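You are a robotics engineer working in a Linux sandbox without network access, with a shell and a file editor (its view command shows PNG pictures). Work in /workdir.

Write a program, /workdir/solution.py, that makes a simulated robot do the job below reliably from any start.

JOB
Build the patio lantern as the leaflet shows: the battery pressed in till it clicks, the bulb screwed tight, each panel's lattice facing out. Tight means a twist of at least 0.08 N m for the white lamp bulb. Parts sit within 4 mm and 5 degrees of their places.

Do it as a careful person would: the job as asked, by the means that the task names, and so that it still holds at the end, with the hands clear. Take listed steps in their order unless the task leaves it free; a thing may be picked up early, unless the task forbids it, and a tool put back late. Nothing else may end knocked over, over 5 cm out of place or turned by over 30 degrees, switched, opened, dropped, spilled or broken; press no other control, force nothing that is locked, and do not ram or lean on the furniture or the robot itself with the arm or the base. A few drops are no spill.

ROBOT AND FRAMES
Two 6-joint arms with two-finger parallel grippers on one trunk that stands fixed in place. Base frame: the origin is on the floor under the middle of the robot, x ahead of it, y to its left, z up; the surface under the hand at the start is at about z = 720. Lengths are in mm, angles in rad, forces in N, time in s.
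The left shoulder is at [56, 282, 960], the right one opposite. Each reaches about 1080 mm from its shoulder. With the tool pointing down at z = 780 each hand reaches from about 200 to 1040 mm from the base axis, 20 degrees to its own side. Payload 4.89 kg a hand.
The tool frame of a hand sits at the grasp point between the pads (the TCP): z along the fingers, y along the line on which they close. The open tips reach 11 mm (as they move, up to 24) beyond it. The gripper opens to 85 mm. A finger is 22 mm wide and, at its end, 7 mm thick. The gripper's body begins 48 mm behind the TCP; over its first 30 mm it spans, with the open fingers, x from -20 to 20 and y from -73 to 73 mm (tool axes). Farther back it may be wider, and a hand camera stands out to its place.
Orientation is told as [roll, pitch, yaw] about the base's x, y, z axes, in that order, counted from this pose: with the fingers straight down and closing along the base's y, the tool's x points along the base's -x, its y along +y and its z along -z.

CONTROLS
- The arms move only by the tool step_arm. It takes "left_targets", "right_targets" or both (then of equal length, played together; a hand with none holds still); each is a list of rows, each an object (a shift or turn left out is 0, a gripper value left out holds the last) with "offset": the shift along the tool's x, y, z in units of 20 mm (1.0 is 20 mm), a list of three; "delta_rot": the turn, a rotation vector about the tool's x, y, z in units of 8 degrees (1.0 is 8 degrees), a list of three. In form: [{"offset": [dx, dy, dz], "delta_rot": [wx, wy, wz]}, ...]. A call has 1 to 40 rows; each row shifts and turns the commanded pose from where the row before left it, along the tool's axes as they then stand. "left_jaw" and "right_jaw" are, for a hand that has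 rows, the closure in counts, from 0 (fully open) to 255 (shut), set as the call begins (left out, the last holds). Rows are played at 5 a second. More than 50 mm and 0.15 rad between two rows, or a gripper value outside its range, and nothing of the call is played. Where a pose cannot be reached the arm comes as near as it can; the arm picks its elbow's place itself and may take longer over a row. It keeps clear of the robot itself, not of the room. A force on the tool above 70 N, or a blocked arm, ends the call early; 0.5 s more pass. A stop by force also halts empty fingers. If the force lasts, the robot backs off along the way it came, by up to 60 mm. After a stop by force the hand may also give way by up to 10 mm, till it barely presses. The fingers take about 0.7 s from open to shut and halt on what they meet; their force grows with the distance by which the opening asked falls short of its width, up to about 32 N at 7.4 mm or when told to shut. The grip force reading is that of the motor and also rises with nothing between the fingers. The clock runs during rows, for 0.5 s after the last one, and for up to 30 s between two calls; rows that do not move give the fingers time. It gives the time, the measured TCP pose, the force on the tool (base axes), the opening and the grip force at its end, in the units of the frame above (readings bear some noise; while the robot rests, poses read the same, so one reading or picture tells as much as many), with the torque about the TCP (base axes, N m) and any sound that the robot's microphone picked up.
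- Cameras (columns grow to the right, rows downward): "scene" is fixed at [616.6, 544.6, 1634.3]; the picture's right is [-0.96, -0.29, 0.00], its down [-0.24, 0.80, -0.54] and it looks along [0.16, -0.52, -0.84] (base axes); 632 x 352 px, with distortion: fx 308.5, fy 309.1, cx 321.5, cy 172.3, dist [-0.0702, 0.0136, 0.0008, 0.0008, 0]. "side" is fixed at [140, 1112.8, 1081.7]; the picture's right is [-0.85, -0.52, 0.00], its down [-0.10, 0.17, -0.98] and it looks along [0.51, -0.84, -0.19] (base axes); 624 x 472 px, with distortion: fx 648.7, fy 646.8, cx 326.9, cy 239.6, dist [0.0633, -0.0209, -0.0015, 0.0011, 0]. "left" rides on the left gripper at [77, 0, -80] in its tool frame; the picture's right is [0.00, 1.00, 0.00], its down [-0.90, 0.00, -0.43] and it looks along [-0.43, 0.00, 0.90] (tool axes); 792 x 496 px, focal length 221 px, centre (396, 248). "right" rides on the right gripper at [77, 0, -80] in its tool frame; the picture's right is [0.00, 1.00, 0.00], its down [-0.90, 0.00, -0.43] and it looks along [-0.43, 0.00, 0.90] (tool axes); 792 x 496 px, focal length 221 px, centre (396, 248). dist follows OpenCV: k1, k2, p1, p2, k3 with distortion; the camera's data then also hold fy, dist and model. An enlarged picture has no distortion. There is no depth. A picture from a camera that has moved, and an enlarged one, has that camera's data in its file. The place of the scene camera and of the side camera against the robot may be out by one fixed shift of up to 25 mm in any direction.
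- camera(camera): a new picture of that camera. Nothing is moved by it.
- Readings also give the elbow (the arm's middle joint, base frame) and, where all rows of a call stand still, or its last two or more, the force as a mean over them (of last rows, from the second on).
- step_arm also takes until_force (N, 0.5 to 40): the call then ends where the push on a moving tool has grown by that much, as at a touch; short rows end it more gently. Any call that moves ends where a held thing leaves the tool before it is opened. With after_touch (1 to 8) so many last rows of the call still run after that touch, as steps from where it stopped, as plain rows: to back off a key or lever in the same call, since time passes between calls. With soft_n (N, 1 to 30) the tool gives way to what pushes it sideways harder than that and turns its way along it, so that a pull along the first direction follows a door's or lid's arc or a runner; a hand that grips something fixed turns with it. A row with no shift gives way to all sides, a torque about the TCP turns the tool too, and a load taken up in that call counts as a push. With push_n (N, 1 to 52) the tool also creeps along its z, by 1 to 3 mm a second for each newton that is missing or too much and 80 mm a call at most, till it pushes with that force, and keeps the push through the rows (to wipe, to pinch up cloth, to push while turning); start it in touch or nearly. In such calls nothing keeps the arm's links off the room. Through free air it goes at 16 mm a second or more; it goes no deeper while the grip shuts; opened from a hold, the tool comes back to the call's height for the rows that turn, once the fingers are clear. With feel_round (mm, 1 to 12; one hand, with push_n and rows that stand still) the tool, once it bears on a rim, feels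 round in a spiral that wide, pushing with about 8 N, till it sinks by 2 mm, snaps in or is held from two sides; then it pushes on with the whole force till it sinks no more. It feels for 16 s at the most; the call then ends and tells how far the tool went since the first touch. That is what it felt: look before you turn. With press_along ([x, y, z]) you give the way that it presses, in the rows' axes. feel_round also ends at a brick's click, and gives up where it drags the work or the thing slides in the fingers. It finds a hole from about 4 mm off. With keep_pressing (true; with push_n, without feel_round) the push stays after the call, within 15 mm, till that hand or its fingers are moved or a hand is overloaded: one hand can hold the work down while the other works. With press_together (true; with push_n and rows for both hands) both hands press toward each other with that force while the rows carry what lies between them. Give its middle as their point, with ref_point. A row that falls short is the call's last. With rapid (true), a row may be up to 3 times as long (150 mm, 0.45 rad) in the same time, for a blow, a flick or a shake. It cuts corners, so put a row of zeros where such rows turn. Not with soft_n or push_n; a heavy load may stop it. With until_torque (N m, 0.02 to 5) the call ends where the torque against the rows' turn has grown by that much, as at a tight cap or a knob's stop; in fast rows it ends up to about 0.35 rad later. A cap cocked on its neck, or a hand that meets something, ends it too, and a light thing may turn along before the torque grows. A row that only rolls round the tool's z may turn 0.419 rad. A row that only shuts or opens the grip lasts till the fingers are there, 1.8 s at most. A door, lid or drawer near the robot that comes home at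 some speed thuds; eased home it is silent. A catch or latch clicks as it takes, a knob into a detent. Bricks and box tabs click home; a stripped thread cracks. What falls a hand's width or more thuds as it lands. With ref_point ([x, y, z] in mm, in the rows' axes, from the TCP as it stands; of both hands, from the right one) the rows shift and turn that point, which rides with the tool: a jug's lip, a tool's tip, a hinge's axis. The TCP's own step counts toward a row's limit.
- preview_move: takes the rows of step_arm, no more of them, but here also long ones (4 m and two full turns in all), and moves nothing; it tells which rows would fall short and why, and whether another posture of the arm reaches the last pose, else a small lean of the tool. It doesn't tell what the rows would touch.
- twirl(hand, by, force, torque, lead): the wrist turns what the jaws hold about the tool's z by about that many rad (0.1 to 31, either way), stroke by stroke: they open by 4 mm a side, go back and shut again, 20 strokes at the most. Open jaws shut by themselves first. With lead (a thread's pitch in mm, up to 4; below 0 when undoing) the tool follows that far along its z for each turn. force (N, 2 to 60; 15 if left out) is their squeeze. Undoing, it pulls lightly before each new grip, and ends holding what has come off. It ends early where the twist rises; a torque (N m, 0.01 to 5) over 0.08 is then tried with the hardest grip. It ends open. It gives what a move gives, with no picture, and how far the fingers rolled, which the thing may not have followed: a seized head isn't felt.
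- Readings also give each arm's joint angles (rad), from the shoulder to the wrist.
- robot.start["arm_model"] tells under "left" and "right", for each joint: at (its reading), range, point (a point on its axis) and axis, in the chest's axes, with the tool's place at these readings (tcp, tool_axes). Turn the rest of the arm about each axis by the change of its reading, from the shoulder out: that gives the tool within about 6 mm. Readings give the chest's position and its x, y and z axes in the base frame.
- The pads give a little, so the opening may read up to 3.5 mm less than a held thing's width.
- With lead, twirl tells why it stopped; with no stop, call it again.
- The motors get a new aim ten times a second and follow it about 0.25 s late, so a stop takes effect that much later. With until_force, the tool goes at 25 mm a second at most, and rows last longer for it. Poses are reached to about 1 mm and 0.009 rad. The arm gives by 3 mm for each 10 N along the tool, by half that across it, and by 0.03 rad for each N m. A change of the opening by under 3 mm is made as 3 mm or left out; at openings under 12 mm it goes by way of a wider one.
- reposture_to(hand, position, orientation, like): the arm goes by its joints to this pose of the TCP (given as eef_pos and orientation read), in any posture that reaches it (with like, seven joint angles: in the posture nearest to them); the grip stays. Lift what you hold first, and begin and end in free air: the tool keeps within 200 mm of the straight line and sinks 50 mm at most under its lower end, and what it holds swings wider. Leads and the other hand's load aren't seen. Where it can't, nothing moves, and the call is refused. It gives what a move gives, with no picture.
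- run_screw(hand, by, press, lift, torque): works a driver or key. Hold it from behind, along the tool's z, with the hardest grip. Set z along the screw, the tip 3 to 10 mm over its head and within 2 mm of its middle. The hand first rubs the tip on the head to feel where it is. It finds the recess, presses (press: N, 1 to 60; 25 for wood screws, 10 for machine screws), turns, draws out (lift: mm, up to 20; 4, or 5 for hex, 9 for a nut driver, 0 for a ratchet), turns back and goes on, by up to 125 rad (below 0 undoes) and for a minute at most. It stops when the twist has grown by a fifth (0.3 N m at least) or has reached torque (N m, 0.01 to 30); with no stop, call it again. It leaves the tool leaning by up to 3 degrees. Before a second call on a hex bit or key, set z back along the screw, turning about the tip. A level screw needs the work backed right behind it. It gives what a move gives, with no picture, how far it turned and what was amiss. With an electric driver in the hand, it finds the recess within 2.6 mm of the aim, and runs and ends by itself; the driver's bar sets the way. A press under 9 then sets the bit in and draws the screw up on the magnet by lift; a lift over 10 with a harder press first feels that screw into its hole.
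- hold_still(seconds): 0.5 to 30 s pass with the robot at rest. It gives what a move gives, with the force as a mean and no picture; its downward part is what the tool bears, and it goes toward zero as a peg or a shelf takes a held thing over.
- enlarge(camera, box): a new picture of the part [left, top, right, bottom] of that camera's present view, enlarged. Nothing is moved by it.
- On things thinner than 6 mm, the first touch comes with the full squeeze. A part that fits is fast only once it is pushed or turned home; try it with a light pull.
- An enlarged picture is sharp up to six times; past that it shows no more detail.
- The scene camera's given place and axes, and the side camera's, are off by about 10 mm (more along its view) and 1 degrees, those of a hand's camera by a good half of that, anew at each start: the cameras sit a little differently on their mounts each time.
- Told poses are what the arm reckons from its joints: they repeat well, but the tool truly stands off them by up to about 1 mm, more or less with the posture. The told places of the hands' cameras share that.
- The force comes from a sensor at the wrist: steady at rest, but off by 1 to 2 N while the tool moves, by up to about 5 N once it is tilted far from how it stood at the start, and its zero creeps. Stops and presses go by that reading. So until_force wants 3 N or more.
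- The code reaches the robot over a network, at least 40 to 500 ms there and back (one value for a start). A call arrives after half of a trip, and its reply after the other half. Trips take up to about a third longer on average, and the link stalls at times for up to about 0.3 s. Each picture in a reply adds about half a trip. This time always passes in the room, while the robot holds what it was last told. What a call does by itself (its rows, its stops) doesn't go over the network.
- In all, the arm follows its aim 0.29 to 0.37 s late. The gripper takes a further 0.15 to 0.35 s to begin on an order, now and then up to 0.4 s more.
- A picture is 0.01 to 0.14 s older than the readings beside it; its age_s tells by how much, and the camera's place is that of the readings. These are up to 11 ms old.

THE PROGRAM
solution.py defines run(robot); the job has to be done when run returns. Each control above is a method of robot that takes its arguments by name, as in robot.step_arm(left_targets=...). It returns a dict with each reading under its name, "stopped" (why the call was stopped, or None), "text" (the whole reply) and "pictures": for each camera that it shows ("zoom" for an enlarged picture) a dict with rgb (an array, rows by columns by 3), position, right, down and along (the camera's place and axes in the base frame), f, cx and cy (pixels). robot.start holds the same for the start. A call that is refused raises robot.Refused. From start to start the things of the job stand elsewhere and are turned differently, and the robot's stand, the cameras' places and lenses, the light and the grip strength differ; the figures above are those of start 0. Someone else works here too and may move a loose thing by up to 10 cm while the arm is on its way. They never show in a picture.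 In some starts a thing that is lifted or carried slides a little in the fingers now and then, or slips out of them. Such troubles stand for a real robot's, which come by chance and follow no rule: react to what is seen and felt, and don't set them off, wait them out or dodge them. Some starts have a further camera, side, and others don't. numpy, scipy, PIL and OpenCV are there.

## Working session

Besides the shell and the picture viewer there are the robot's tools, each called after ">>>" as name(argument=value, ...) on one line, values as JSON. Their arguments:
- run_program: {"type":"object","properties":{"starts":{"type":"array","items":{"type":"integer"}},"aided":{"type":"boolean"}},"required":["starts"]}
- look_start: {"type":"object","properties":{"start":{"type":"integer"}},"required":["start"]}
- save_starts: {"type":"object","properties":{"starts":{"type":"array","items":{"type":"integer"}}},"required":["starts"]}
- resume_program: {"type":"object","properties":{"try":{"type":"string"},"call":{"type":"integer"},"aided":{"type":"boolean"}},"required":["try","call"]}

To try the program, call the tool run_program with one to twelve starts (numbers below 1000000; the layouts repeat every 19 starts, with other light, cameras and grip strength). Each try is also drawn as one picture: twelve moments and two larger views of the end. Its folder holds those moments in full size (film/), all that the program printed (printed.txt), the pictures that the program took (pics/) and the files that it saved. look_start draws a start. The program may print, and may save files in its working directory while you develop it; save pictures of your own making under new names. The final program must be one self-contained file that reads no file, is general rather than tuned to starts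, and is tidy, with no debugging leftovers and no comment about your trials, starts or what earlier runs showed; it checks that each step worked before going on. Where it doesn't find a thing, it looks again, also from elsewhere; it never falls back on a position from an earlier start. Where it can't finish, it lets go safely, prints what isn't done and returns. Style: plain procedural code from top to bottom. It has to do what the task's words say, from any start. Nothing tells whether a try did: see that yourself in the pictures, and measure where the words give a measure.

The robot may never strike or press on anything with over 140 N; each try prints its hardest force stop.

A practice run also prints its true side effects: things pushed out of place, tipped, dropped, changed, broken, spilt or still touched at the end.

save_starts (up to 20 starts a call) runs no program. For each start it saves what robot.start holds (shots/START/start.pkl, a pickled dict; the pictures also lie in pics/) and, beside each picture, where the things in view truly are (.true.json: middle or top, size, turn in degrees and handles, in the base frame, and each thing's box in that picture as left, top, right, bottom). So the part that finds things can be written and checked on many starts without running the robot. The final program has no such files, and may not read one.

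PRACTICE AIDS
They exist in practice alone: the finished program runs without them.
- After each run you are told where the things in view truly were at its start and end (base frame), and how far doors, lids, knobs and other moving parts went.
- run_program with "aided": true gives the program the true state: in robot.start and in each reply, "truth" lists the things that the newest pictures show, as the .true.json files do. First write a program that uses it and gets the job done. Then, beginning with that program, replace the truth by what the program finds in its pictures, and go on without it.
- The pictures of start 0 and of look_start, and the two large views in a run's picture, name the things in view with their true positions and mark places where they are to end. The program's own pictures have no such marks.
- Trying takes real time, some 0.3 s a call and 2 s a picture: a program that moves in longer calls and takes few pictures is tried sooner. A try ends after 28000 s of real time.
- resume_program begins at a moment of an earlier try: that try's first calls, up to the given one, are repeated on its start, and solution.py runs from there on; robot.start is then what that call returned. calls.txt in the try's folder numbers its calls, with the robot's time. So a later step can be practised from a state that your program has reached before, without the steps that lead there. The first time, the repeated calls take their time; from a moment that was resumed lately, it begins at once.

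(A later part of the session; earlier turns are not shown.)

```bash
cd /workdir && cat src/p3b_looking.py
```

```text
# ---------------------------------------------------------------- finding things

# The ways a thing can rest on the table, each with the turn about the vertical that leaves it looking alike.
RESTING = {
    'base': [(frame(), 90)],
    'roof': [(frame(), 90)],
    'leaflet': [(frame(y=30), 360)],
    'post holder': [(frame(), 180)],
    'panel holder': [(frame(), 180)],
    'battery': [(frame((0, 18, 11), x=90), 180), (frame(), 180), (frame((-18, 0, 30), y=90), 180)],
    'bulb': [(frame((0, 37, 18), x=90), 180), (frame(), 5)],
    'post': [(frame((0, 78, 10), x=90), 180), (frame(), 90)],
    'panel': [(frame((0, 69.5, 2.15), x=90), 180)],
}
# Place, yaw and lean from which the left hand looks over the table; the right one's are mirrored.
LOOKOUTS = [((620, 200, 1230), 0, 8), ((850, 200, 1060), 0, 10), ((730, 420, 1120), -75, 5), ((520, 220, 1080), 0, 10)]
FAIR = 0.6


def colours_at(view, points):
    column, row = np.clip(pixels(view, points), 0, np.array(view.rgb.shape[1::-1]) - 1).astype(int).T
    return view.rgb[row, column]


def tints(cell, view, points):
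    """How much redder, brighter and bluer than the table the picture is at these points."""
    red, green, blue = np.log((colours_at(view, points) + 8) / (cell.wood[view.hand] + 8)).T
    return red - green, green, blue - green


def table_seen(cell, view):
    """Notes the table's colour in a wide view and returns the points of its largest patch."""
    spots = grid(np.arange(560, 900, 15.0), np.arange(-500, 500, 15.0), [TABLE])
    cell.wood[view.hand] = np.median(colours_at(view, spots[in_picture(view, spots)]), 0)
    xs, ys = np.arange(330, 1300, 3.0), np.arange(-800, 800, 3.0)
    spots = grid(xs, ys, [TABLE])
    redder, brighter, bluer = tints(cell, view, spots)
    wooden = in_picture(view, spots) & (abs(redder) < 0.1) & (brighter > -0.6) & (bluer < 0.1)
    wooden = cv2.morphologyEx(wooden.reshape(len(xs), -1).astype(np.uint8), cv2.MORPH_OPEN, np.ones((11, 11)))
    _, labels, sizes, _ = cv2.connectedComponentsWithStats(wooden)
    return spots[labels.ravel() == 1 + np.argmax(sizes[1:, cv2.CC_STAT_AREA]), :2]


def map_table(cell):
    """Notes the table's outline as the lines that bound it."""
    man_lookout(cell, LOOKOUTS[0])
    views = [view_from(cell, hand, cell.robot.camera(camera=hand)['pictures'][hand]) for hand in SIDE]
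    corners = cv2.convexHull(np.float32(np.vstack([table_seen(cell, view) for view in views])))
    cell.table = ConvexHull(cv2.approxPolyDP(corners, 3, True)[:, 0]).equations


def likely_spots(cell, view, thing, height):
    """Free places on the table where the colour at that height could be the thing's."""
    step = 4.0 if thing.kind in ('battery', 'bulb', 'post') else 8.0
    spots = grid(np.arange(330, 1300, step), np.arange(-800, 800, step), [TABLE + height])
    spots = spots[in_picture(view, spots) & (inside_table(cell, spots) > 0)]
    redder, brighter, bluer = tints(cell, view, spots)
    spots = spots[{'battery': redder < -0.15, 'bulb': (brighter > 0) & (bluer > 0.04), 'post': brighter < -0.25}.get(
        thing.kind, np.ones(len(spots), bool))]
    return spots[gaps(spots, besides(cell, thing)) > 8] - (0, 0, height)


def candidates(cell, view, thing):
    """The poses on the table in which a thing's edges best suit a view, each after its merit."""
    found = []
    for attitude, period in RESTING[thing.kind]:
        relocate(cell, thing, attitude)
        edges = np.vstack([edges_of(part, np.array([0, 0, 2000.0])) for part in [thing] + riders(cell, thing)])
        edges = edges[(edges[:, 2] > 1) | (thing.kind == 'leaflet')]
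        spots = likely_spots(cell, view, thing, 0 if thing.kind == 'leaflet' else middle_of(thing)[2])
        turns = [frame(z=yaw) for yaw in (steps(15, 2.5) if thing.kind == 'leaflet' else range(0, period, 5))]
        if len(spots):
            merits = scores(view, edges, combined(turns, spots), 3).reshape(len(turns), -1) / len(edges)
            for _ in range(6):
                i, j = np.unravel_index(np.argmax(merits), merits.shape)
                found.append((merits[i, j], shifted(turns[i] @ attitude, spots[j])))
                merits[:, norm(spots - spots[j], axis=1) < 20] = -1
    return sorted(found, key=lambda entry: -entry[0])[:6]


def close_up(cell, hand, things, margin=15):
    parts = things + [rider for thing in things for rider in riders(cell, thing)]
    return picture_of(cell, hand, np.vstack([placed(part.pose, outline(part.kind)) for part in parts]), margin)


def fit_resting(cell, view, thing, reach, swing=6):
    """Fits a thing that rests within so many mm and degrees of its noted pose, and tells how well."""
    turns = [frame(z=yaw) for yaw in steps(swing, 1.5)]
    nudge(cell, [view], thing, frame(middle_of(thing)), turns, grid(steps(reach, 1.5), steps(reach, 1.5), [0]))
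    doubt = (3, 3, 0.3, 0.05, 0.05, 3) if view.hand in cell.calibrated else (8, 8, 8, 1.5, 1.5, 3)
    return refine(cell, [view], [(thing, frame(middle_of(thing)), doubt)])[0]


def turned_round(thing, angle):
    """A thing's pose turned about the vertical through its middle."""
    return frame(middle_of(thing), z=angle) @ frame(-middle_of(thing)) @ thing.pose


def best_of(cell, view, thing, poses, reach):
    """Fits a thing from each of these poses, keeps the best fit and tells how good it is."""
    fits = []
    for pose in poses:
        relocate(cell, thing, pose)
        fits.append((fit_resting(cell, view, thing, reach), thing.pose))
    merit, pose = max(fits, key=lambda fit: fit[0])
    relocate(cell, thing, pose)
    return merit


def right_way_round(cell, view, thing):
    turns = {'base': QUARTERS, 'bulb': (0, 180), 'panel holder': (0, 180)}.get(thing.kind, (0,))
    return best_of(cell, view, thing, [turned_round(thing, turn) for turn in turns], 9)


def face_shown(view, thing, across, levels):
    """Which broad side of a thing is turned to a view, and a grid of points on it; None if seen too flat."""
    eye = placed(inv(thing.pose), view.pose[None, :3, 3])[0] - centre_of(thing.kind)
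    if abs(eye[1]) < 0.25 * norm(eye):
        return 0, None
    side = np.sign(eye[1])
    return side, placed(thing.pose, grid(across, [side * SOLIDS[thing.kind][0][1][1]], levels))


def lattice_vote(cell, view, panel):
    """1 if a view shows the lattice on the side where it is noted, -1 if on the other, else 0."""
    side, points = face_shown(view, panel, steps(40, 2), np.arange(30, 130, 2.0))
    if side:
        points = points[in_picture(view, points) & unhidden(cell, view, points)]
        if len(points) > 250:
            return -side if np.percentile(tints(cell, view, points)[1], 25) < -0.45 else side
    return 0


def label_vote(view, battery):
    """Positive if a view shows the battery's large lettering toward its noted top, negative if toward its foot."""
    levels = np.r_[np.arange(5, 12), np.arange(25, 32)]
    side, points = face_shown(view, battery, steps(24, 0.5), levels)
    if not side:
        return 0
    rows = colours_at(view, points)[:, 0].reshape(-1, len(levels))
    lower, upper = cv2.GaussianBlur(rows, (1, 0), 0, sigmaY=1.5).std(0).reshape(2, -1).mean(1)
    return upper - lower


def tell_sides(cell, views, thing):
    """Settles what the edges leave open: a battery's top, and a panel's lattice side."""
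    if thing.kind == 'battery' and sum(label_vote(view, thing) for view in views) < 0:
        thing.pose = upended(thing)
    for panel in [thing] + riders(cell, thing):
        if panel.kind == 'panel' and sum(lattice_vote(cell, view, panel) for view in views) < 0:
            panel.pose = panel.pose @ frame(z=180)


def search(cell, views, thing):
    """Looks for a lost thing all over the table, and takes a close-up to bear it out."""
    last, ranked = thing.pose, []
    found = [(view, *entry) for view in views for entry in candidates(cell, view, thing)]
    thing.on = None
    for view, merit, pose in found:
        relocate(cell, thing, pose)
        ranked.append((merit + right_way_round(cell, view, thing), view.hand, thing.pose))
    for _, hand, pose in sorted(ranked, key=lambda entry: -entry[0])[:2]:
        relocate(cell, thing, pose)
        view = close_up(cell, hand, [thing], 20)
        if right_way_round(cell, view, thing) > FAIR:
            tell_sides(cell, [view] + views, thing)
            return
    thing.on = 'lost'
    relocate(cell, thing, last)


def turns_about(vectors):
    """Poses for a stack of rotation vectors in degrees."""
    poses = np.tile(np.eye(4), (len(vectors), 1, 1))
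    poses[:, :3, :3] = Rotation.from_rotvec(np.radians(vectors)).as_matrix()
    return poses


def tumbles(kind, dice, count):
    """Ways in which a fallen part may be turned about its middle: flat on a side, or tipped up from there."""
    sides = np.array([shifted(attitude, -attitude[:3, 3]) for attitude, _ in RESTING[kind]])
    spin = np.where(dice.random(count) < 0.7, 90 * dice.integers(0, 4, count), dice.uniform(0, 360, count))
    tip = np.where(dice.random(count) < 0.3, 0, np.minimum(abs(dice.normal(0, 42, count)), 90))
    turns = [turns_about(np.outer(angles, axis)) for angles, axis in ((dice.uniform(0, 360, count), UP), (tip, (1, 0, 0)), (spin, UP))]
    return turns[0] @ turns[1] @ turns[2] @ sides[dice.integers(0, len(sides), count)]


def fallen_poses(cell, views, thing, spot):
    """The poses, resting on whatever is there round a spot, in which a part best suits the views."""
    dice, centre, ticks = np.random.default_rng(thing.tries), centre_of(thing.kind), steps(360, 3)
    ground = heights(cell, spot + grid(ticks, ticks, [0]), besides(cell, thing)).reshape(len(ticks), -1)
    corners = outline(thing.kind) - centre
    edges = edges_of(SimpleNamespace(kind=thing.kind, pose=frame(-centre)), np.array([0, 2000.0, 0]))
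    edges = edges[dice.permutation(len(edges))[:48]]

    def best(poses, blur, count):
        for part in np.array_split(poses, len(poses) // 5000 + 1):
            points = placed(part, corners)
            cells = np.clip(np.rint((points[..., :2] - spot[:2] - ticks[0]) / 3).astype(int), 0, len(ticks) - 1)
            part[:, 2, 3] += (ground[cells[..., 0], cells[..., 1]] - points[..., 2]).max(1)
        merits = sum(scores(view, edges, poses.reshape(-1, 4, 4), blur) for view in views)
        return poses.reshape(count, -1, 4, 4)[np.arange(count), merits.reshape(count, -1).argmax(1)], merits.reshape(count, -1).max(1)

    poses = shifted(tumbles(thing.kind, dice, 400000), spot + dice.normal(0, 85, (400000, 3)) * (1, 1, 0))
    poses, merits = best(poses, 5, len(poses))
    for count, tries, blur in ((3000, 12, 5), (1500, 24, 4), (700, 40, 3), (300, 80, 2), (150, 150, 1.5), (80, 200, 1)):
        poses = np.repeat(poses[np.argsort(-merits)[:count]], tries, 0)
        jolts = dice.normal(0, blur, (len(poses), 6)) * (np.arange(len(poses)) % tries > 0)[:, None]
        poses, merits = best(shifted(poses @ turns_about(1.2 * jolts[:, 3:]), jolts[:, :3]), blur, count)
    kept = []
    for pose in poses[np.argsort(-merits)]:
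        if all(norm(pose[:3, 3] - other[:3, 3]) > 6 for other in kept):
            kept.append(pose)
    return [pose @ frame(-centre) for pose in kept[:10]]


def niches(cell, thing):
    """The free seats and holder slots into which a part may have dropped."""
    hosts = [(the(cell, 'base'), SEATS[thing.kind])]
    if thing.kind in STORED:
        slots = STORED[thing.kind]
        hosts.append((the(cell, thing.kind + ' holder'), slots + [frame(z=180) @ slot for slot in slots]))
    return [host.pose @ seat for host, seats in hosts for seat in free_seats(cell, thing, host, seats)]


def look_round(cell, thing):
    """Looks for a lost part from several sides, all round the place where it was last."""
    hand, last, spot = cell.hand, thing.pose, middle_of(thing) * (1, 1, 0) + (TABLE + 50) * UP
    take_hand(cell, hand)
    views = []
    for yaw, lean, height in ((-70, 25, 1020), (0, 28, 1020), (70, 25, 1020), (0, -5, 1060)):
        tool = vantage(cell, hand, spot, yaw * SIDE[hand], lean, height)
        if tool is not None:
            travel(cell, hand, tool)
            views.append(picture_of(cell, hand, spot[None], 220))
    fits, poses = [(0, last)], niches(cell, thing) + fallen_poses(cell, views, thing, spot) if views else []
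    thing.on = None
    for thing.pose in poses:
        for thing.pose in [thing.pose] + [upended(thing)] * (thing.kind == 'bulb'):
            refine(cell, views, [(thing, frame(middle_of(thing)), (3, 3, 3, 3, 3, 3))])
            hits, count = edges_met(cell, views, thing)
            fits.append((hits - FAIR * count - 10, thing.pose))
    merit, thing.pose = max(fits, key=lambda fit: fit[0])
    if merit <= 0:
        thing.on = 'lost'
        return
    # A part that toppled has its foot toward the place where it came down.
    toppled = norm(thing.pose[:2, 3] - last[:2, 3]) > norm(upended(thing)[:2, 3] - last[:2, 3])
    if thing.kind in STORED and (thing.pose[2, 2] < 0 if abs(thing.pose[2, 2]) > 0.6 else toppled):
        thing.pose = upended(thing)
    tell_sides(cell, views + [close_up(cell, hand, [thing])], thing)


def man_lookout(cell, lookout):
    (x, y, z), yaw, lean = lookout
    for hand, side in SIDE.items():
        travel(cell, hand, pointing((x, y * side, z), yaw * side, lean))


def find(cell, things, hands=tuple(SIDE)):
    """Looks round where a part was last, and then over the table from one lookout after the other."""
    for thing in things:
        if thing.kind in SEATS and thing.pose[2, 3] > 0:
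            look_round(cell, thing)
    for lookout in LOOKOUTS:
        missing = [thing for thing in things if thing.on == 'lost']
        if missing:
            man_lookout(cell, lookout)
            field = grid((460, 1000), (-180, 560), (TABLE, TABLE + 160))
            views = [picture_of(cell, hand, field * (1, SIDE[hand], 1)) for hand in hands]
            for thing in missing:
                search(cell, views, thing)
    missing = [thing.kind for thing in things if thing.on == 'lost']
    if missing:
        raise Setback(f'the {" and the ".join(missing)} cannot be seen anywhere')


def vantage(cell, hand, point, yaw, lean, height):
    """The pose of that turn and height from which a hand best sees a point, or None."""
    camera = pointing((0, 0, height), yaw, lean) @ MOUNT
    sight = camera[:3, :3] @ (0, -0.25, 1)
    ideal = pointing(point - camera[:3, 3] - sight * (point[2] - camera[2, 3]) / sight[2] + (0, 0, height), yaw, lean)
    shifts = np.array(sorted(grid(steps(160, 20), steps(160, 20), [0]), key=norm))
    tools = shifted(np.tile(ideal, (len(shifts), 1, 1)), shifts)
    fine = reachable(hand, tools, 0.15) & (room(cell, hand, tools, 85) > 30)
    return tools[np.argmax(fine)] if fine.any() else None


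def solve_mount(sightings, base_pose):
    """The camera's mounting error and the base's pose that explain some sightings, and the worst miss in mm.

    A sighting is the camera's told pose and the base's pose as seen from the camera.
    """
    points = np.array(corners_of(78, 78, 30))
    start = frame((*base_pose[:2, 3], TABLE), z=heading(base_pose))
    doubt = np.r_[5, 5, 5, np.radians([0.7] * 3), 30, 30, 0.3, np.radians([0.02, 0.02, 5])]

    def misses(unknown):
        error, pose = screw(unknown[:6] * doubt[:6]), start @ screw(unknown[6:] * doubt[6:])
        seen = np.array([placed(sighting, points) for _, sighting in sightings])
        expected = np.array([placed(inv(told @ error) @ pose, points) for told, _ in sightings])
        return expected[..., :2] / expected[..., 2:] * seen[..., 2:] - seen[..., :2]

    def residuals(unknown):
        shifts = misses(unknown).mean(1, keepdims=True)
        return np.r_[((misses(unknown) - shifts) / 0.12).ravel(), (shifts / 0.5).ravel(), unknown]

    unknown = least_squares(residuals, np.zeros(12)).x
    return screw(unknown[:6] * doubt[:6]), start @ screw(unknown[6:] * doubt[6:]), abs(misses(unknown)).max()


def calibrate(cell, hand):
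    """Works out how a hand's camera really sits, by looking at the base from all round."""
    base, sightings = the(cell, 'base'), []
    base.on = 'lost'
    find(cell, [base], [hand])
    take_hand(cell, hand)
    for yaw, lean, height in ((0, 20, 1100), (-65, 0, 960), (-130, 10, 990), (0, -10, 960), (65, 10, 960), (130, -10, 1020)):
        tool = vantage(cell, hand, middle_of(base), yaw * SIDE[hand], lean, height)
        if tool is None:
            continue
        travel(cell, hand, tool)
        view, before = close_up(cell, hand, [base], 25), base.pose
        if fit_resting(cell, view, base, 18) < FAIR:
            base.pose = before
            continue
        sightings.append((view.pose @ inv(cell.mount_error[hand]), inv(view.pose) @ base.pose))
        error, base.pose, worst = solve_mount(sightings, base.pose)
        if worst > 2.5:
            raise Setback('the base did not keep still')
        cell.mount_error[hand] = error
    if len(sightings) < 4:
        raise Setback(f'the {hand} camera did not get a good look at the base')
    cell.calibrated.add(hand)


def survey(cell):
    """Finds the table and everything on it, but for parts that were lost on the way to their seats."""
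    for hand in SIDE:
        if hand not in cell.calibrated:
            if not cell.wood:
                map_table(cell)
            calibrate(cell, hand)
            if len(cell.calibrated) == 2:
                map_table(cell)
    find(cell, [thing for thing in cell.things if thing.on == 'lost' and not thing.tries])


def look_at(cell, hand, thing, reach=12, swing=6):
    """Fits a resting thing anew from where the hand is; what is not there any more counts as lost."""
    missing = thing.on or thing
    view = close_up(cell, hand, [missing], 20)
    if fit_resting(cell, view, missing, reach, swing) > FAIR:
        if thing is missing or refine(cell, [view], [(thing, thing.pose, (1, 1, 0.3, 1, 1, 3))])[0] > FAIR:
            return
        missing = thing
    missing.on = 'lost'
    raise Setback(f'the {missing.kind} is not where it was')


def look_with_both(cell, hand, thing, host, pivot, doubt, turns, shifts):
    """Fits a part, and the thing that it goes into, to both hands' pictures; tells how well for each."""
    things = [thing] + ([host] if host else [])
    views = [close_up(cell, either, things) for either in (hand, OTHER[hand])]
    if host:
        sideways = grid(steps(5, 1), steps(5, 1), [0])
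        nudge(cell, views[:1], host, frame(), [frame()], sideways)
        slip = best_move(cell, views[1:], host, frame(), [frame()], sideways @ views[1].pose[:3, :3].T)
        views[1].pose = inv(slip) @ views[1].pose
    nudge(cell, views, thing, pivot, turns, shifts, 1.0)
    return refine(cell, views, [(thing, pivot, doubt)] + ([(host, host.pose, (1.5, 1.5, 0.5, 0.05, 0.05, 0.7))] if host else []))


def look_at_load(cell, hand, thing, host=None):
    """Measures how a part sits in the fingers, and where that is against the thing it goes into."""
    tool, before = tool_pose(cell, hand), thing.pose
    turns, shifts = [frame(y=turn) for turn in steps(6, 1.5)], grid(steps(3, 1), steps(3, 1), np.arange(-14, 8))
    merits = look_with_both(cell, hand, thing, host, tool, (2, 0.8, 2, 0.6, 2.5, 1), turns, shifts)
    if merits[0] < 0.45:
        thing.pose = before
        raise Setback(f'the {thing.kind} is not seen well in the fingers')
    thing.grip = inv(thing.pose) @ tool
    if host and merits[1] < 0.45:
        host.on = 'lost'
        raise Setback(f'the {host.kind} is not where it was')
```

```bash
cd /workdir && sed -n 1,330p src/p4_steps.py
```

```text
# ---------------------------------------------------------------- taking and leaving things

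def make_grip(pose, width, cost, spare=24, back=UP):
    """A way to hold a thing, in its own frame.

    The open hand comes from the direction 'back' to the pose 'entry', shuts, goes to the pose 'shut', and then
    has the thing at 'pose'. The three differ only where the hand has to tip the thing up.
    """
    return SimpleNamespace(pose=pose, entry=pose, shut=pose, back=back, width=width, cost=cost, opening=min(width + spare, 84))


def by_the_tips(at, yaw, lean, width):
    """The tool pose whose finger tips, shut on that width, reach down to a point."""
    return pointing(np.add(at, (0, 0, 11 * abs(np.sin(np.radians(lean))))), yaw, lean) @ frame((0, 0, -tip_reach(width)))


def top_grips(kind):
    """Ways to take an upright thing from above."""
    if kind == 'base':
        return [make_grip(by_the_tips((0, 12, 30.5), yaw, lean, 40), 40, abs(lean), 18)
                for yaw in range(0, 360, 15) for lean in (0, 8, 16, 24)]
    height, width, yaws, leans = {
        'battery': (44, 22, (0, 180), (0, 10, -10)),
        'bulb': (59, 36, range(0, 360, 30), (0,)),
        'post': (146, 20, QUARTERS, (0, 10, -10, 20, -20, 30, -30)),
        'panel': (134, 4.3, (0, 180), (0, 8, -8, 16, -16, 24, -24)),
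        'roof': (58, 24, QUARTERS, (0, 10, -10, 20, -20))}[kind]
    return [make_grip(pointing((0, 0, height), yaw, lean), width, abs(lean)) for yaw in yaws for lean in leans]


def side_grips(thing, leans, turns):
    """Ways to take a lying thing from above; without a turn, a positive lean points the fingers toward its foot."""
    axes, half = thing.pose[:3, :3], np.array(SOLIDS[thing.kind][0][1])
    axis = axes[:, 2] if abs(axes[2, 2]) < 0.95 else axes[:, 1]
    deepest = min(15, half @ abs(nearest_axis(thing, UP) @ axes) - 2.5)
    grips = []
    for turn, lean, along, sink in grid(turns, leans, (0, 28, 55, -28) if thing.kind == 'post' else (0,), (deepest, 3)):
        yaw = np.degrees(np.arctan2(axis[1], axis[0])) + 180 + turn
        across = frame(z=yaw)[:3, 1]
        closing = across if thing.kind == 'bulb' else nearest_axis(thing, across)
        width = 2 * half[np.argmax(abs(closing @ axes))]
        slope = np.degrees(np.arcsin(axis[2])) * np.cos(np.radians(turn))
        tool = squared(frame(middle_of(thing) + along * axis, y=slope, z=yaw), across, closing) @ by_the_tips(-sink * UP, 0, lean, width)
        cost = abs(lean - leans[0]) + 40 * (width > 65) + 0.2 * abs(along) + 2 * (deepest - sink)
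        if width < 76:
            grips.append(make_grip(inv(thing.pose) @ tool, width, cost, back=axes[2]))
    return grips


def face_grips(panel):
    """Ways to take a fallen panel by its faces, at an edge of its upper half that stands free."""
    half, grips = np.array(SOLIDS['panel'][0][1]), []
    for slant, aside, yaw in grid(steps(90, 22.5), (0, 30, -30), (0, 180)):
        sideways, _, back = frame(y=slant)[:3, :3].T
        to_edge = min((half[k] - aside * sideways[k] * np.sign(back[k])) / max(abs(back[k]), 1e-6) for k in (0, 2))
        pose = frame(centre_of('panel') + aside * sideways + to_edge * back, y=slant) @ pointing((0, 0, 4), yaw)
        length = ((pose[:3, 3] - outline('panel')) @ back).max()
        for skew, spare in ((0, 24), (0, 10), (15, 24), (28, 24)):
            grip = make_grip(pose, 4.3, 0.1 * abs(slant) + 0.1 * abs(aside) + 0.5 * skew + 0.5 * (24 - spare), spare, back)
            grip.entry = pose @ frame((0, 0, 14), x=skew * np.sign((panel.pose @ pose)[2, 1])) @ frame((0, 0, -14))
            grip.shut = shifted(grip.entry, pose[:3, 3] - grip.entry[:3, 3] - length * (back + grip.entry[:3, 2]))
            if (panel.pose[2, :3] @ back > -0.1) and (not skew or abs(panel.pose[2, 1]) > 0.7):
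                grips.append(grip)
    return grips


def approach(thing, grip, by):
    """The open hand's pose so far short of a grip."""
    return thing.pose @ shifted(grip.entry, by * grip.back)


def lifted(thing, tool, by):
    """The tool's pose drawn up the way that the thing comes off its place."""
    return shifted(tool, by * (thing.pose[:3, 2] if upright(thing) else UP))


def strain(hand, tools):
    """A cost that grows with a stretched arm, a far rolled wrist and a reach across to the other side."""
    joints = joints_for(hand, tools)
    across = np.maximum(-SIDE[hand] * tools[:, 1, 3], 0)
    return 60 * np.maximum(0.55 - joints[:, 2], 0) + 1.5 * joints[:, 5] ** 2 + 0.08 * across


def access(cell, hand, thing, grips):
    """The room that the open hand has at each of these grips, on the way there and on lifting."""
    least = np.zeros(len(grips))
    for opening in {grip.opening for grip in grips}:
        some = [i for i, grip in enumerate(grips) if grip.opening == opening]
        tools = np.array([(approach(thing, grips[i], 0), approach(thing, grips[i], 50),
                           lifted(thing, thing.pose @ grips[i].shut, 50)) for i in some]).reshape(-1, 4, 4)
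        gap = np.where(reachable(hand, tools), room(cell, hand, tools, opening, (thing,), other_arm=False), -100)
        own = (gaps(placed(tools[::3], HAND_BALLS[:, :3]), [thing]) - HAND_BALLS[:, 3]).min(1)
        least[some] = np.where(own > 0, gap.reshape(-1, 3).min(1), -100)
    return least


def landings(cell, hand, thing, grip, goal):
    """The cost of each of a goal's poses for a thing held like this; infinite where it cannot be done."""
    tools = goal.poses @ grip.pose
    ignore = (thing, goal.on)
    fine = room(cell, hand, tools, grip.opening, ignore, other_arm=False) > 6
    fine &= reachable(hand, tools) & reachable(hand, raised(tools, goal.hover + 10))
    return np.where(fine, goal.costs + strain(hand, raised(tools, goal.hover)), np.inf)


def plan_move(cell, thing, grips, goal):
    """The hand and grip with which a thing is best taken to a goal, or None."""
    picks, choices = [], []
    for hand in SIDE:
        for grip, gap in zip(grips, access(cell, hand, thing, grips)):
            if gap > 4:
                above = lifted(thing, thing.pose @ grip.shut, 50)
                cost = grip.cost + strain(hand, above[None])[0] + max(20 - gap, 0) + 4 * (hand != cell.hand)
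                picks.append((cost, hand, grip, above))
    for cost, hand, grip, above in sorted(picks, key=lambda pick: pick[0]):
        if len(choices) < 60 and len(goal.poses):
            costs = cost + landings(cell, hand, thing, grip, goal)
            choices += [(costs[i], hand, grip, above, goal.poses[i]) for i in np.argsort(costs)[:3] if costs[i] < np.inf]
    for _, hand, grip, above, target in sorted(choices, key=lambda choice: choice[0])[:30]:
        end = raised(target @ grip.pose, goal.hover)
        if route(cell, hand, above, end, grip.width, load_of(thing.kind, grip.pose), (thing,), False):
            return hand, grip
    return None


def reach_for(cell, hand, thing, grip):
    """Brings the open hand up to a thing, looking till the thing is seen to lie right in front of it."""
    take_hand(cell, hand)
    travel(cell, hand, approach(thing, grip, 50), grip.opening)
    if thing.kind == 'panel' and thing.on is None and abs(thing.pose[2, :3] @ grip.back) < 0.8:
        return  # from the side, a panel shows too little of itself
    for _ in range(3):
        expected = thing.pose
        look_at(cell, hand, thing)
        go(cell, hand, approach(thing, grip, 35))
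        if apart(expected, thing.pose)[0] < 2:
            return
    raise Setback(f'the {thing.kind} does not keep still')


def close_on(cell, hand, thing, grip):
    set_jaws(cell, hand, 0)
    for _ in range(3):
        if apart(tool_pose(cell, hand), thing.pose @ grip.shut)[0] > 10:
            glide(cell, hand, thing.pose @ grip.shut, 4, rest=2)
    if abs(opening_of(cell, hand) - grip.width + 0.5) > 2.5:
        thing.on = 'lost'
        raise Setback(f'the fingers missed the {thing.kind}')
    thing.on, thing.width = hand, opening_of(cell, hand)
    thing.grip = grip.pose @ inv(thing.pose @ grip.shut) @ tool_pose(cell, hand)
    take_reading(cell, cell.reading)


def pick_up(cell, hand, thing, grip):
    reach_for(cell, hand, thing, grip)
    glide(cell, hand, approach(thing, grip, 0), 5, until_force=8)
    if apart(tool_pose(cell, hand), approach(thing, grip, 0))[0] > 3:
        glide(cell, hand, approach(thing, grip, 35), 8)
        thing.on = 'lost'
        raise Setback(f'the fingers met something on the way to the {thing.kind}')
    close_on(cell, hand, thing, grip)
    go(cell, hand, lifted(thing, cell.aim[hand], 50), 10)


def carry(cell, hand, thing, goal):
    """Takes a held thing to just above the best of a goal's poses and returns that one's index."""
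    grip = make_grip(thing.grip, opening_of(cell, hand), 0)
    costs = landings(cell, hand, thing, grip, goal)
    for i in np.argsort(costs)[:8]:
        end = raised(goal.poses[i] @ thing.grip, goal.hover)
        if np.isfinite(costs[i]) and route(cell, hand, tool_pose(cell, hand), end, grip.width, load_of(thing.kind, thing.grip)):
            travel(cell, hand, end)
            return i
    raise Setback(f'there is no clear way for the {thing.kind}')


def let_go(cell, hand, on=None):
    """Opens the hand and draws it up clear of what it held."""
    thing = held_by(cell, hand)
    if thing:
        thing.on = on
    set_jaws(cell, hand, min(opening_of(cell, hand) + 22, 85))
    go(cell, hand, raised(tool_pose(cell, hand), 45), 12)


def free_spots(cell, thing, radius):
    """Places on the table with room for a thing of that radius, and what speaks against each."""
    x, y = np.meshgrid(np.arange(460, 900, 30.0), np.arange(-540, 541, 30.0))
    spots = np.c_[x.ravel(), y.ravel(), np.full(x.size, TABLE + 5)]
    gap = gaps(spots, [other for other in cell.things if other is not thing] + cell.reserved) - radius
    edge = inside_table(cell, spots) - radius
    costs = 0.25 * np.maximum(100 - gap, 0) + 0.25 * np.maximum(60 - edge, 0) + 0.02 * norm(spots - thing.pose[:3, 3], axis=1)
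    costs += 0.05 * np.maximum(norm(spots[:, :2], axis=1) - 700, 0)
    order = [i for i in np.argsort(costs) if gap[i] > 25 and edge[i] > 15][:120]
    return spots[order] - (0, 0, 5), costs[order]


def footprint(thing):
    return {'roof': 118, 'post': 80, 'panel': 88}.get(thing.kind, 38)


def table_goal(cell, thing, attitude, radius):
    """The free places on the table for a thing in that attitude, turned any way."""
    spots, costs = free_spots(cell, thing, radius)
    turns = np.array([frame(z=yaw) @ attitude for yaw in range(0, 360, 30)])
    poses = shifted(np.tile(turns, (len(spots), 1, 1)), np.repeat(spots, len(turns), 0))
    return SimpleNamespace(poses=poses, costs=np.repeat(costs, len(turns)), hover=25, on=None)


def set_down(cell, hand, thing, goal):
    target = goal.poses[carry(cell, hand, thing, goal)]
    look_at_load(cell, hand, thing)
    go(cell, hand, raised(target, 8) @ thing.grip, 6)
    if glide(cell, hand, raised(target, -15) @ thing.grip, 1.5, until_force=4):
        raise Setback(f'the {thing.kind} did not meet the table')
    rested = shifted(target, (*(thing.pose[:2, 3] - target[:2, 3]), 0))
    let_go(cell, hand)
    relocate(cell, thing, rested)
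    look_at(cell, hand, thing)


def transfer(cell, thing, grips, goal):
    """Moves a thing to a place on the table or in its holder, and tells whether there was a way to do it."""
    plan = plan_move(cell, thing, grips, goal)
    if plan:
        pick_up(cell, plan[0], thing, plan[1])
        (stow if goal.on else set_down)(cell, plan[0], thing, goal)
    return bool(plan)


def stand_up(cell, thing):
    """Stands a lying thing on its foot, first laying it down elsewhere if that can't be done from where it is."""
    for _ in range(3):
        grips = side_grips(thing, (30, 22), (0,))
        if thing.pose[2, 2] > -0.95 and transfer(cell, thing, grips, table_goal(cell, thing, frame(), 35)):
            return
        attitude = attitude_of(thing) if abs(thing.pose[2, 2]) < 0.7 else RESTING[thing.kind][0][0]
        goal = table_goal(cell, thing, attitude, footprint(thing))
        handy = side_grips(SimpleNamespace(kind=thing.kind, pose=attitude), (30,), (0,))[0]
        tools = goal.poses @ handy.pose
        fine = [reachable(hand, tools, 0.2) & (room(cell, hand, tools, handy.opening, (thing,), other_arm=False) > 15) for hand in SIDE]
        goal.costs = np.where(np.any(fine, 0), goal.costs, np.inf)
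        if not transfer(cell, thing, side_grips(thing, (0, 12, -12, 24, -24, 36, -36, -48), QUARTERS), goal):
            break
    raise Setback(f'the {thing.kind} could not be stood up')


def holder_goal(cell, thing):
    holder, slots = the(cell, thing.kind + ' holder'), STORED[thing.kind]
    seats = free_seats(cell, thing, holder, slots + [frame(z=180) @ slot for slot in slots])
    return seat_goal(thing.kind, holder, seats)


def stow(cell, hand, thing, goal):
    """Stands a held post or panel in its holder."""
    seat = insert(cell, hand, thing, goal)
    let_go(cell, hand, goal.on)
    thing.pose = goal.on.pose @ seat


def slides(cell, panel):
    """Where a fallen panel can be slid in a straight line, best first, each pose with whether it juts out there."""
    others, middle = besides(cell, panel), middle_of(panel)
    rim, flat = placed(panel.pose, outline('panel')), abs(panel.pose[2, 1]) > 0.997
    reaches, footing = np.arange(12, 520, 4.0)[:, None], circle(18, 0, count=12)[:, :3]
    found = []
    for bearing in range(0, 360, 15):
        ways = reaches * frame(z=bearing)[:3, 0]
        clear = np.minimum.accumulate(gaps(rim + ways[:, None] + 6 * UP, others).min(1) > 2)
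        under = heights(cell, (middle + footing + ways[:, None]).reshape(-1, 3), others).reshape(len(ways), -1)
        borne = np.minimum.accumulate((abs(under - middle[2]) < 6).all(1))
        if flat and 0 < borne.sum() < clear.sum():
            found.append((reaches[borne][-1, 0], shifted(panel.pose, ways[borne][-1]), True))
        for way in ways[clear][7::5]:
            pose = shifted(attitude_of(panel), (middle + way) * (1, 1, 0) + TABLE * UP)
            points = placed(pose, outline('panel'))
            gap = min(gaps(points, others).min(), inside_table(cell, points).min() + 20)
            blocked = gaps(points - reaches[::5, None] * (1, 0, 0), others).min() < 10
            if gap > 20:
                found.append((600 + 0.4 * norm(way) + 0.2 * pose[0, 3] - min(gap, 70) + 200 * blocked, pose, False))
    return [entry[1:] for entry in sorted(found, key=lambda entry: entry[0])]


def plan_slide(cell, panel, end):
    """The hand, and its first and last pose, for sliding a panel to a pose under the finger tips; or None."""
    start, way = middle_of(panel), placed(end, centre_of('panel')[None])[0] - middle_of(panel)
    choices = []
    for hand in SIDE:
        for yaw in range(0, 360, 30):
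            first = by_the_tips(start + 2 * UP, yaw, 0, 56)
            tools = np.vstack([raised(line(first, shifted(first, way * (1, 1, 0)), 20), 8), raised(first, 60)[None]])
            gap = room(cell, hand, tools, 56, (panel,), other_arm=False).min()
            if gap > 5 and reachable(hand, tools).all():
                crooked = 40 * abs(first[:3, 1] @ panel.pose[:3, 1]) + 5 * abs(first[:3, 1] @ way) / norm(way)
                choices.append((strain(hand, tools).max() + max(25 - gap, 0) + crooked, hand, first, shifted(first, way * (1, 1, 0))))
    return min(choices, key=lambda choice: choice[0])[1:] if choices else None


def slide(cell, panel, hand, first, last, end):
    """Slides a lying panel along under the tips of the spread fingers."""
    take_hand(cell, hand)
    travel(cell, hand, raised(first, 60), 56)
    look_at(cell, hand, panel)
    go(cell, hand, raised(first, 15), 10)
    panel.on = 'lost'
    if glide(cell, hand, raised(first, -8), 2, until_force=4) or abs(tool_pose(cell, hand)[2, 3] - first[2, 3]) > 7:
        raise Setback('the fingers did not land on the panel')
    play(cell, hand, [STILL] * 3, push_n=7)
    glide(cell, hand, shifted(cell.aim[hand], last[:3, 3] - first[:3, 3]), 6, push_n=7)
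    panel.pose = end
    go(cell, hand, raised(cell.aim[hand], 70), 12)
    panel.on = None
    look_at(cell, hand, panel, 30, 21)


def either_way_up(cell, panel, pose):
    """Notes a panel at a pose, or upended, so that it can be taken to its holder; tells whether it can."""
    panel.pose = pose
    for panel.pose in (pose, upended(panel)):
        if plan_move(cell, panel, face_grips(panel), holder_goal(cell, panel)):
            return True
    panel.pose = pose
    return False


def recover_panel(cell, panel):
    """Gets a fallen panel back into its holder, sliding it till an edge juts out that can be taken by its faces."""
    for _ in range(4):
        start = panel.pose
```

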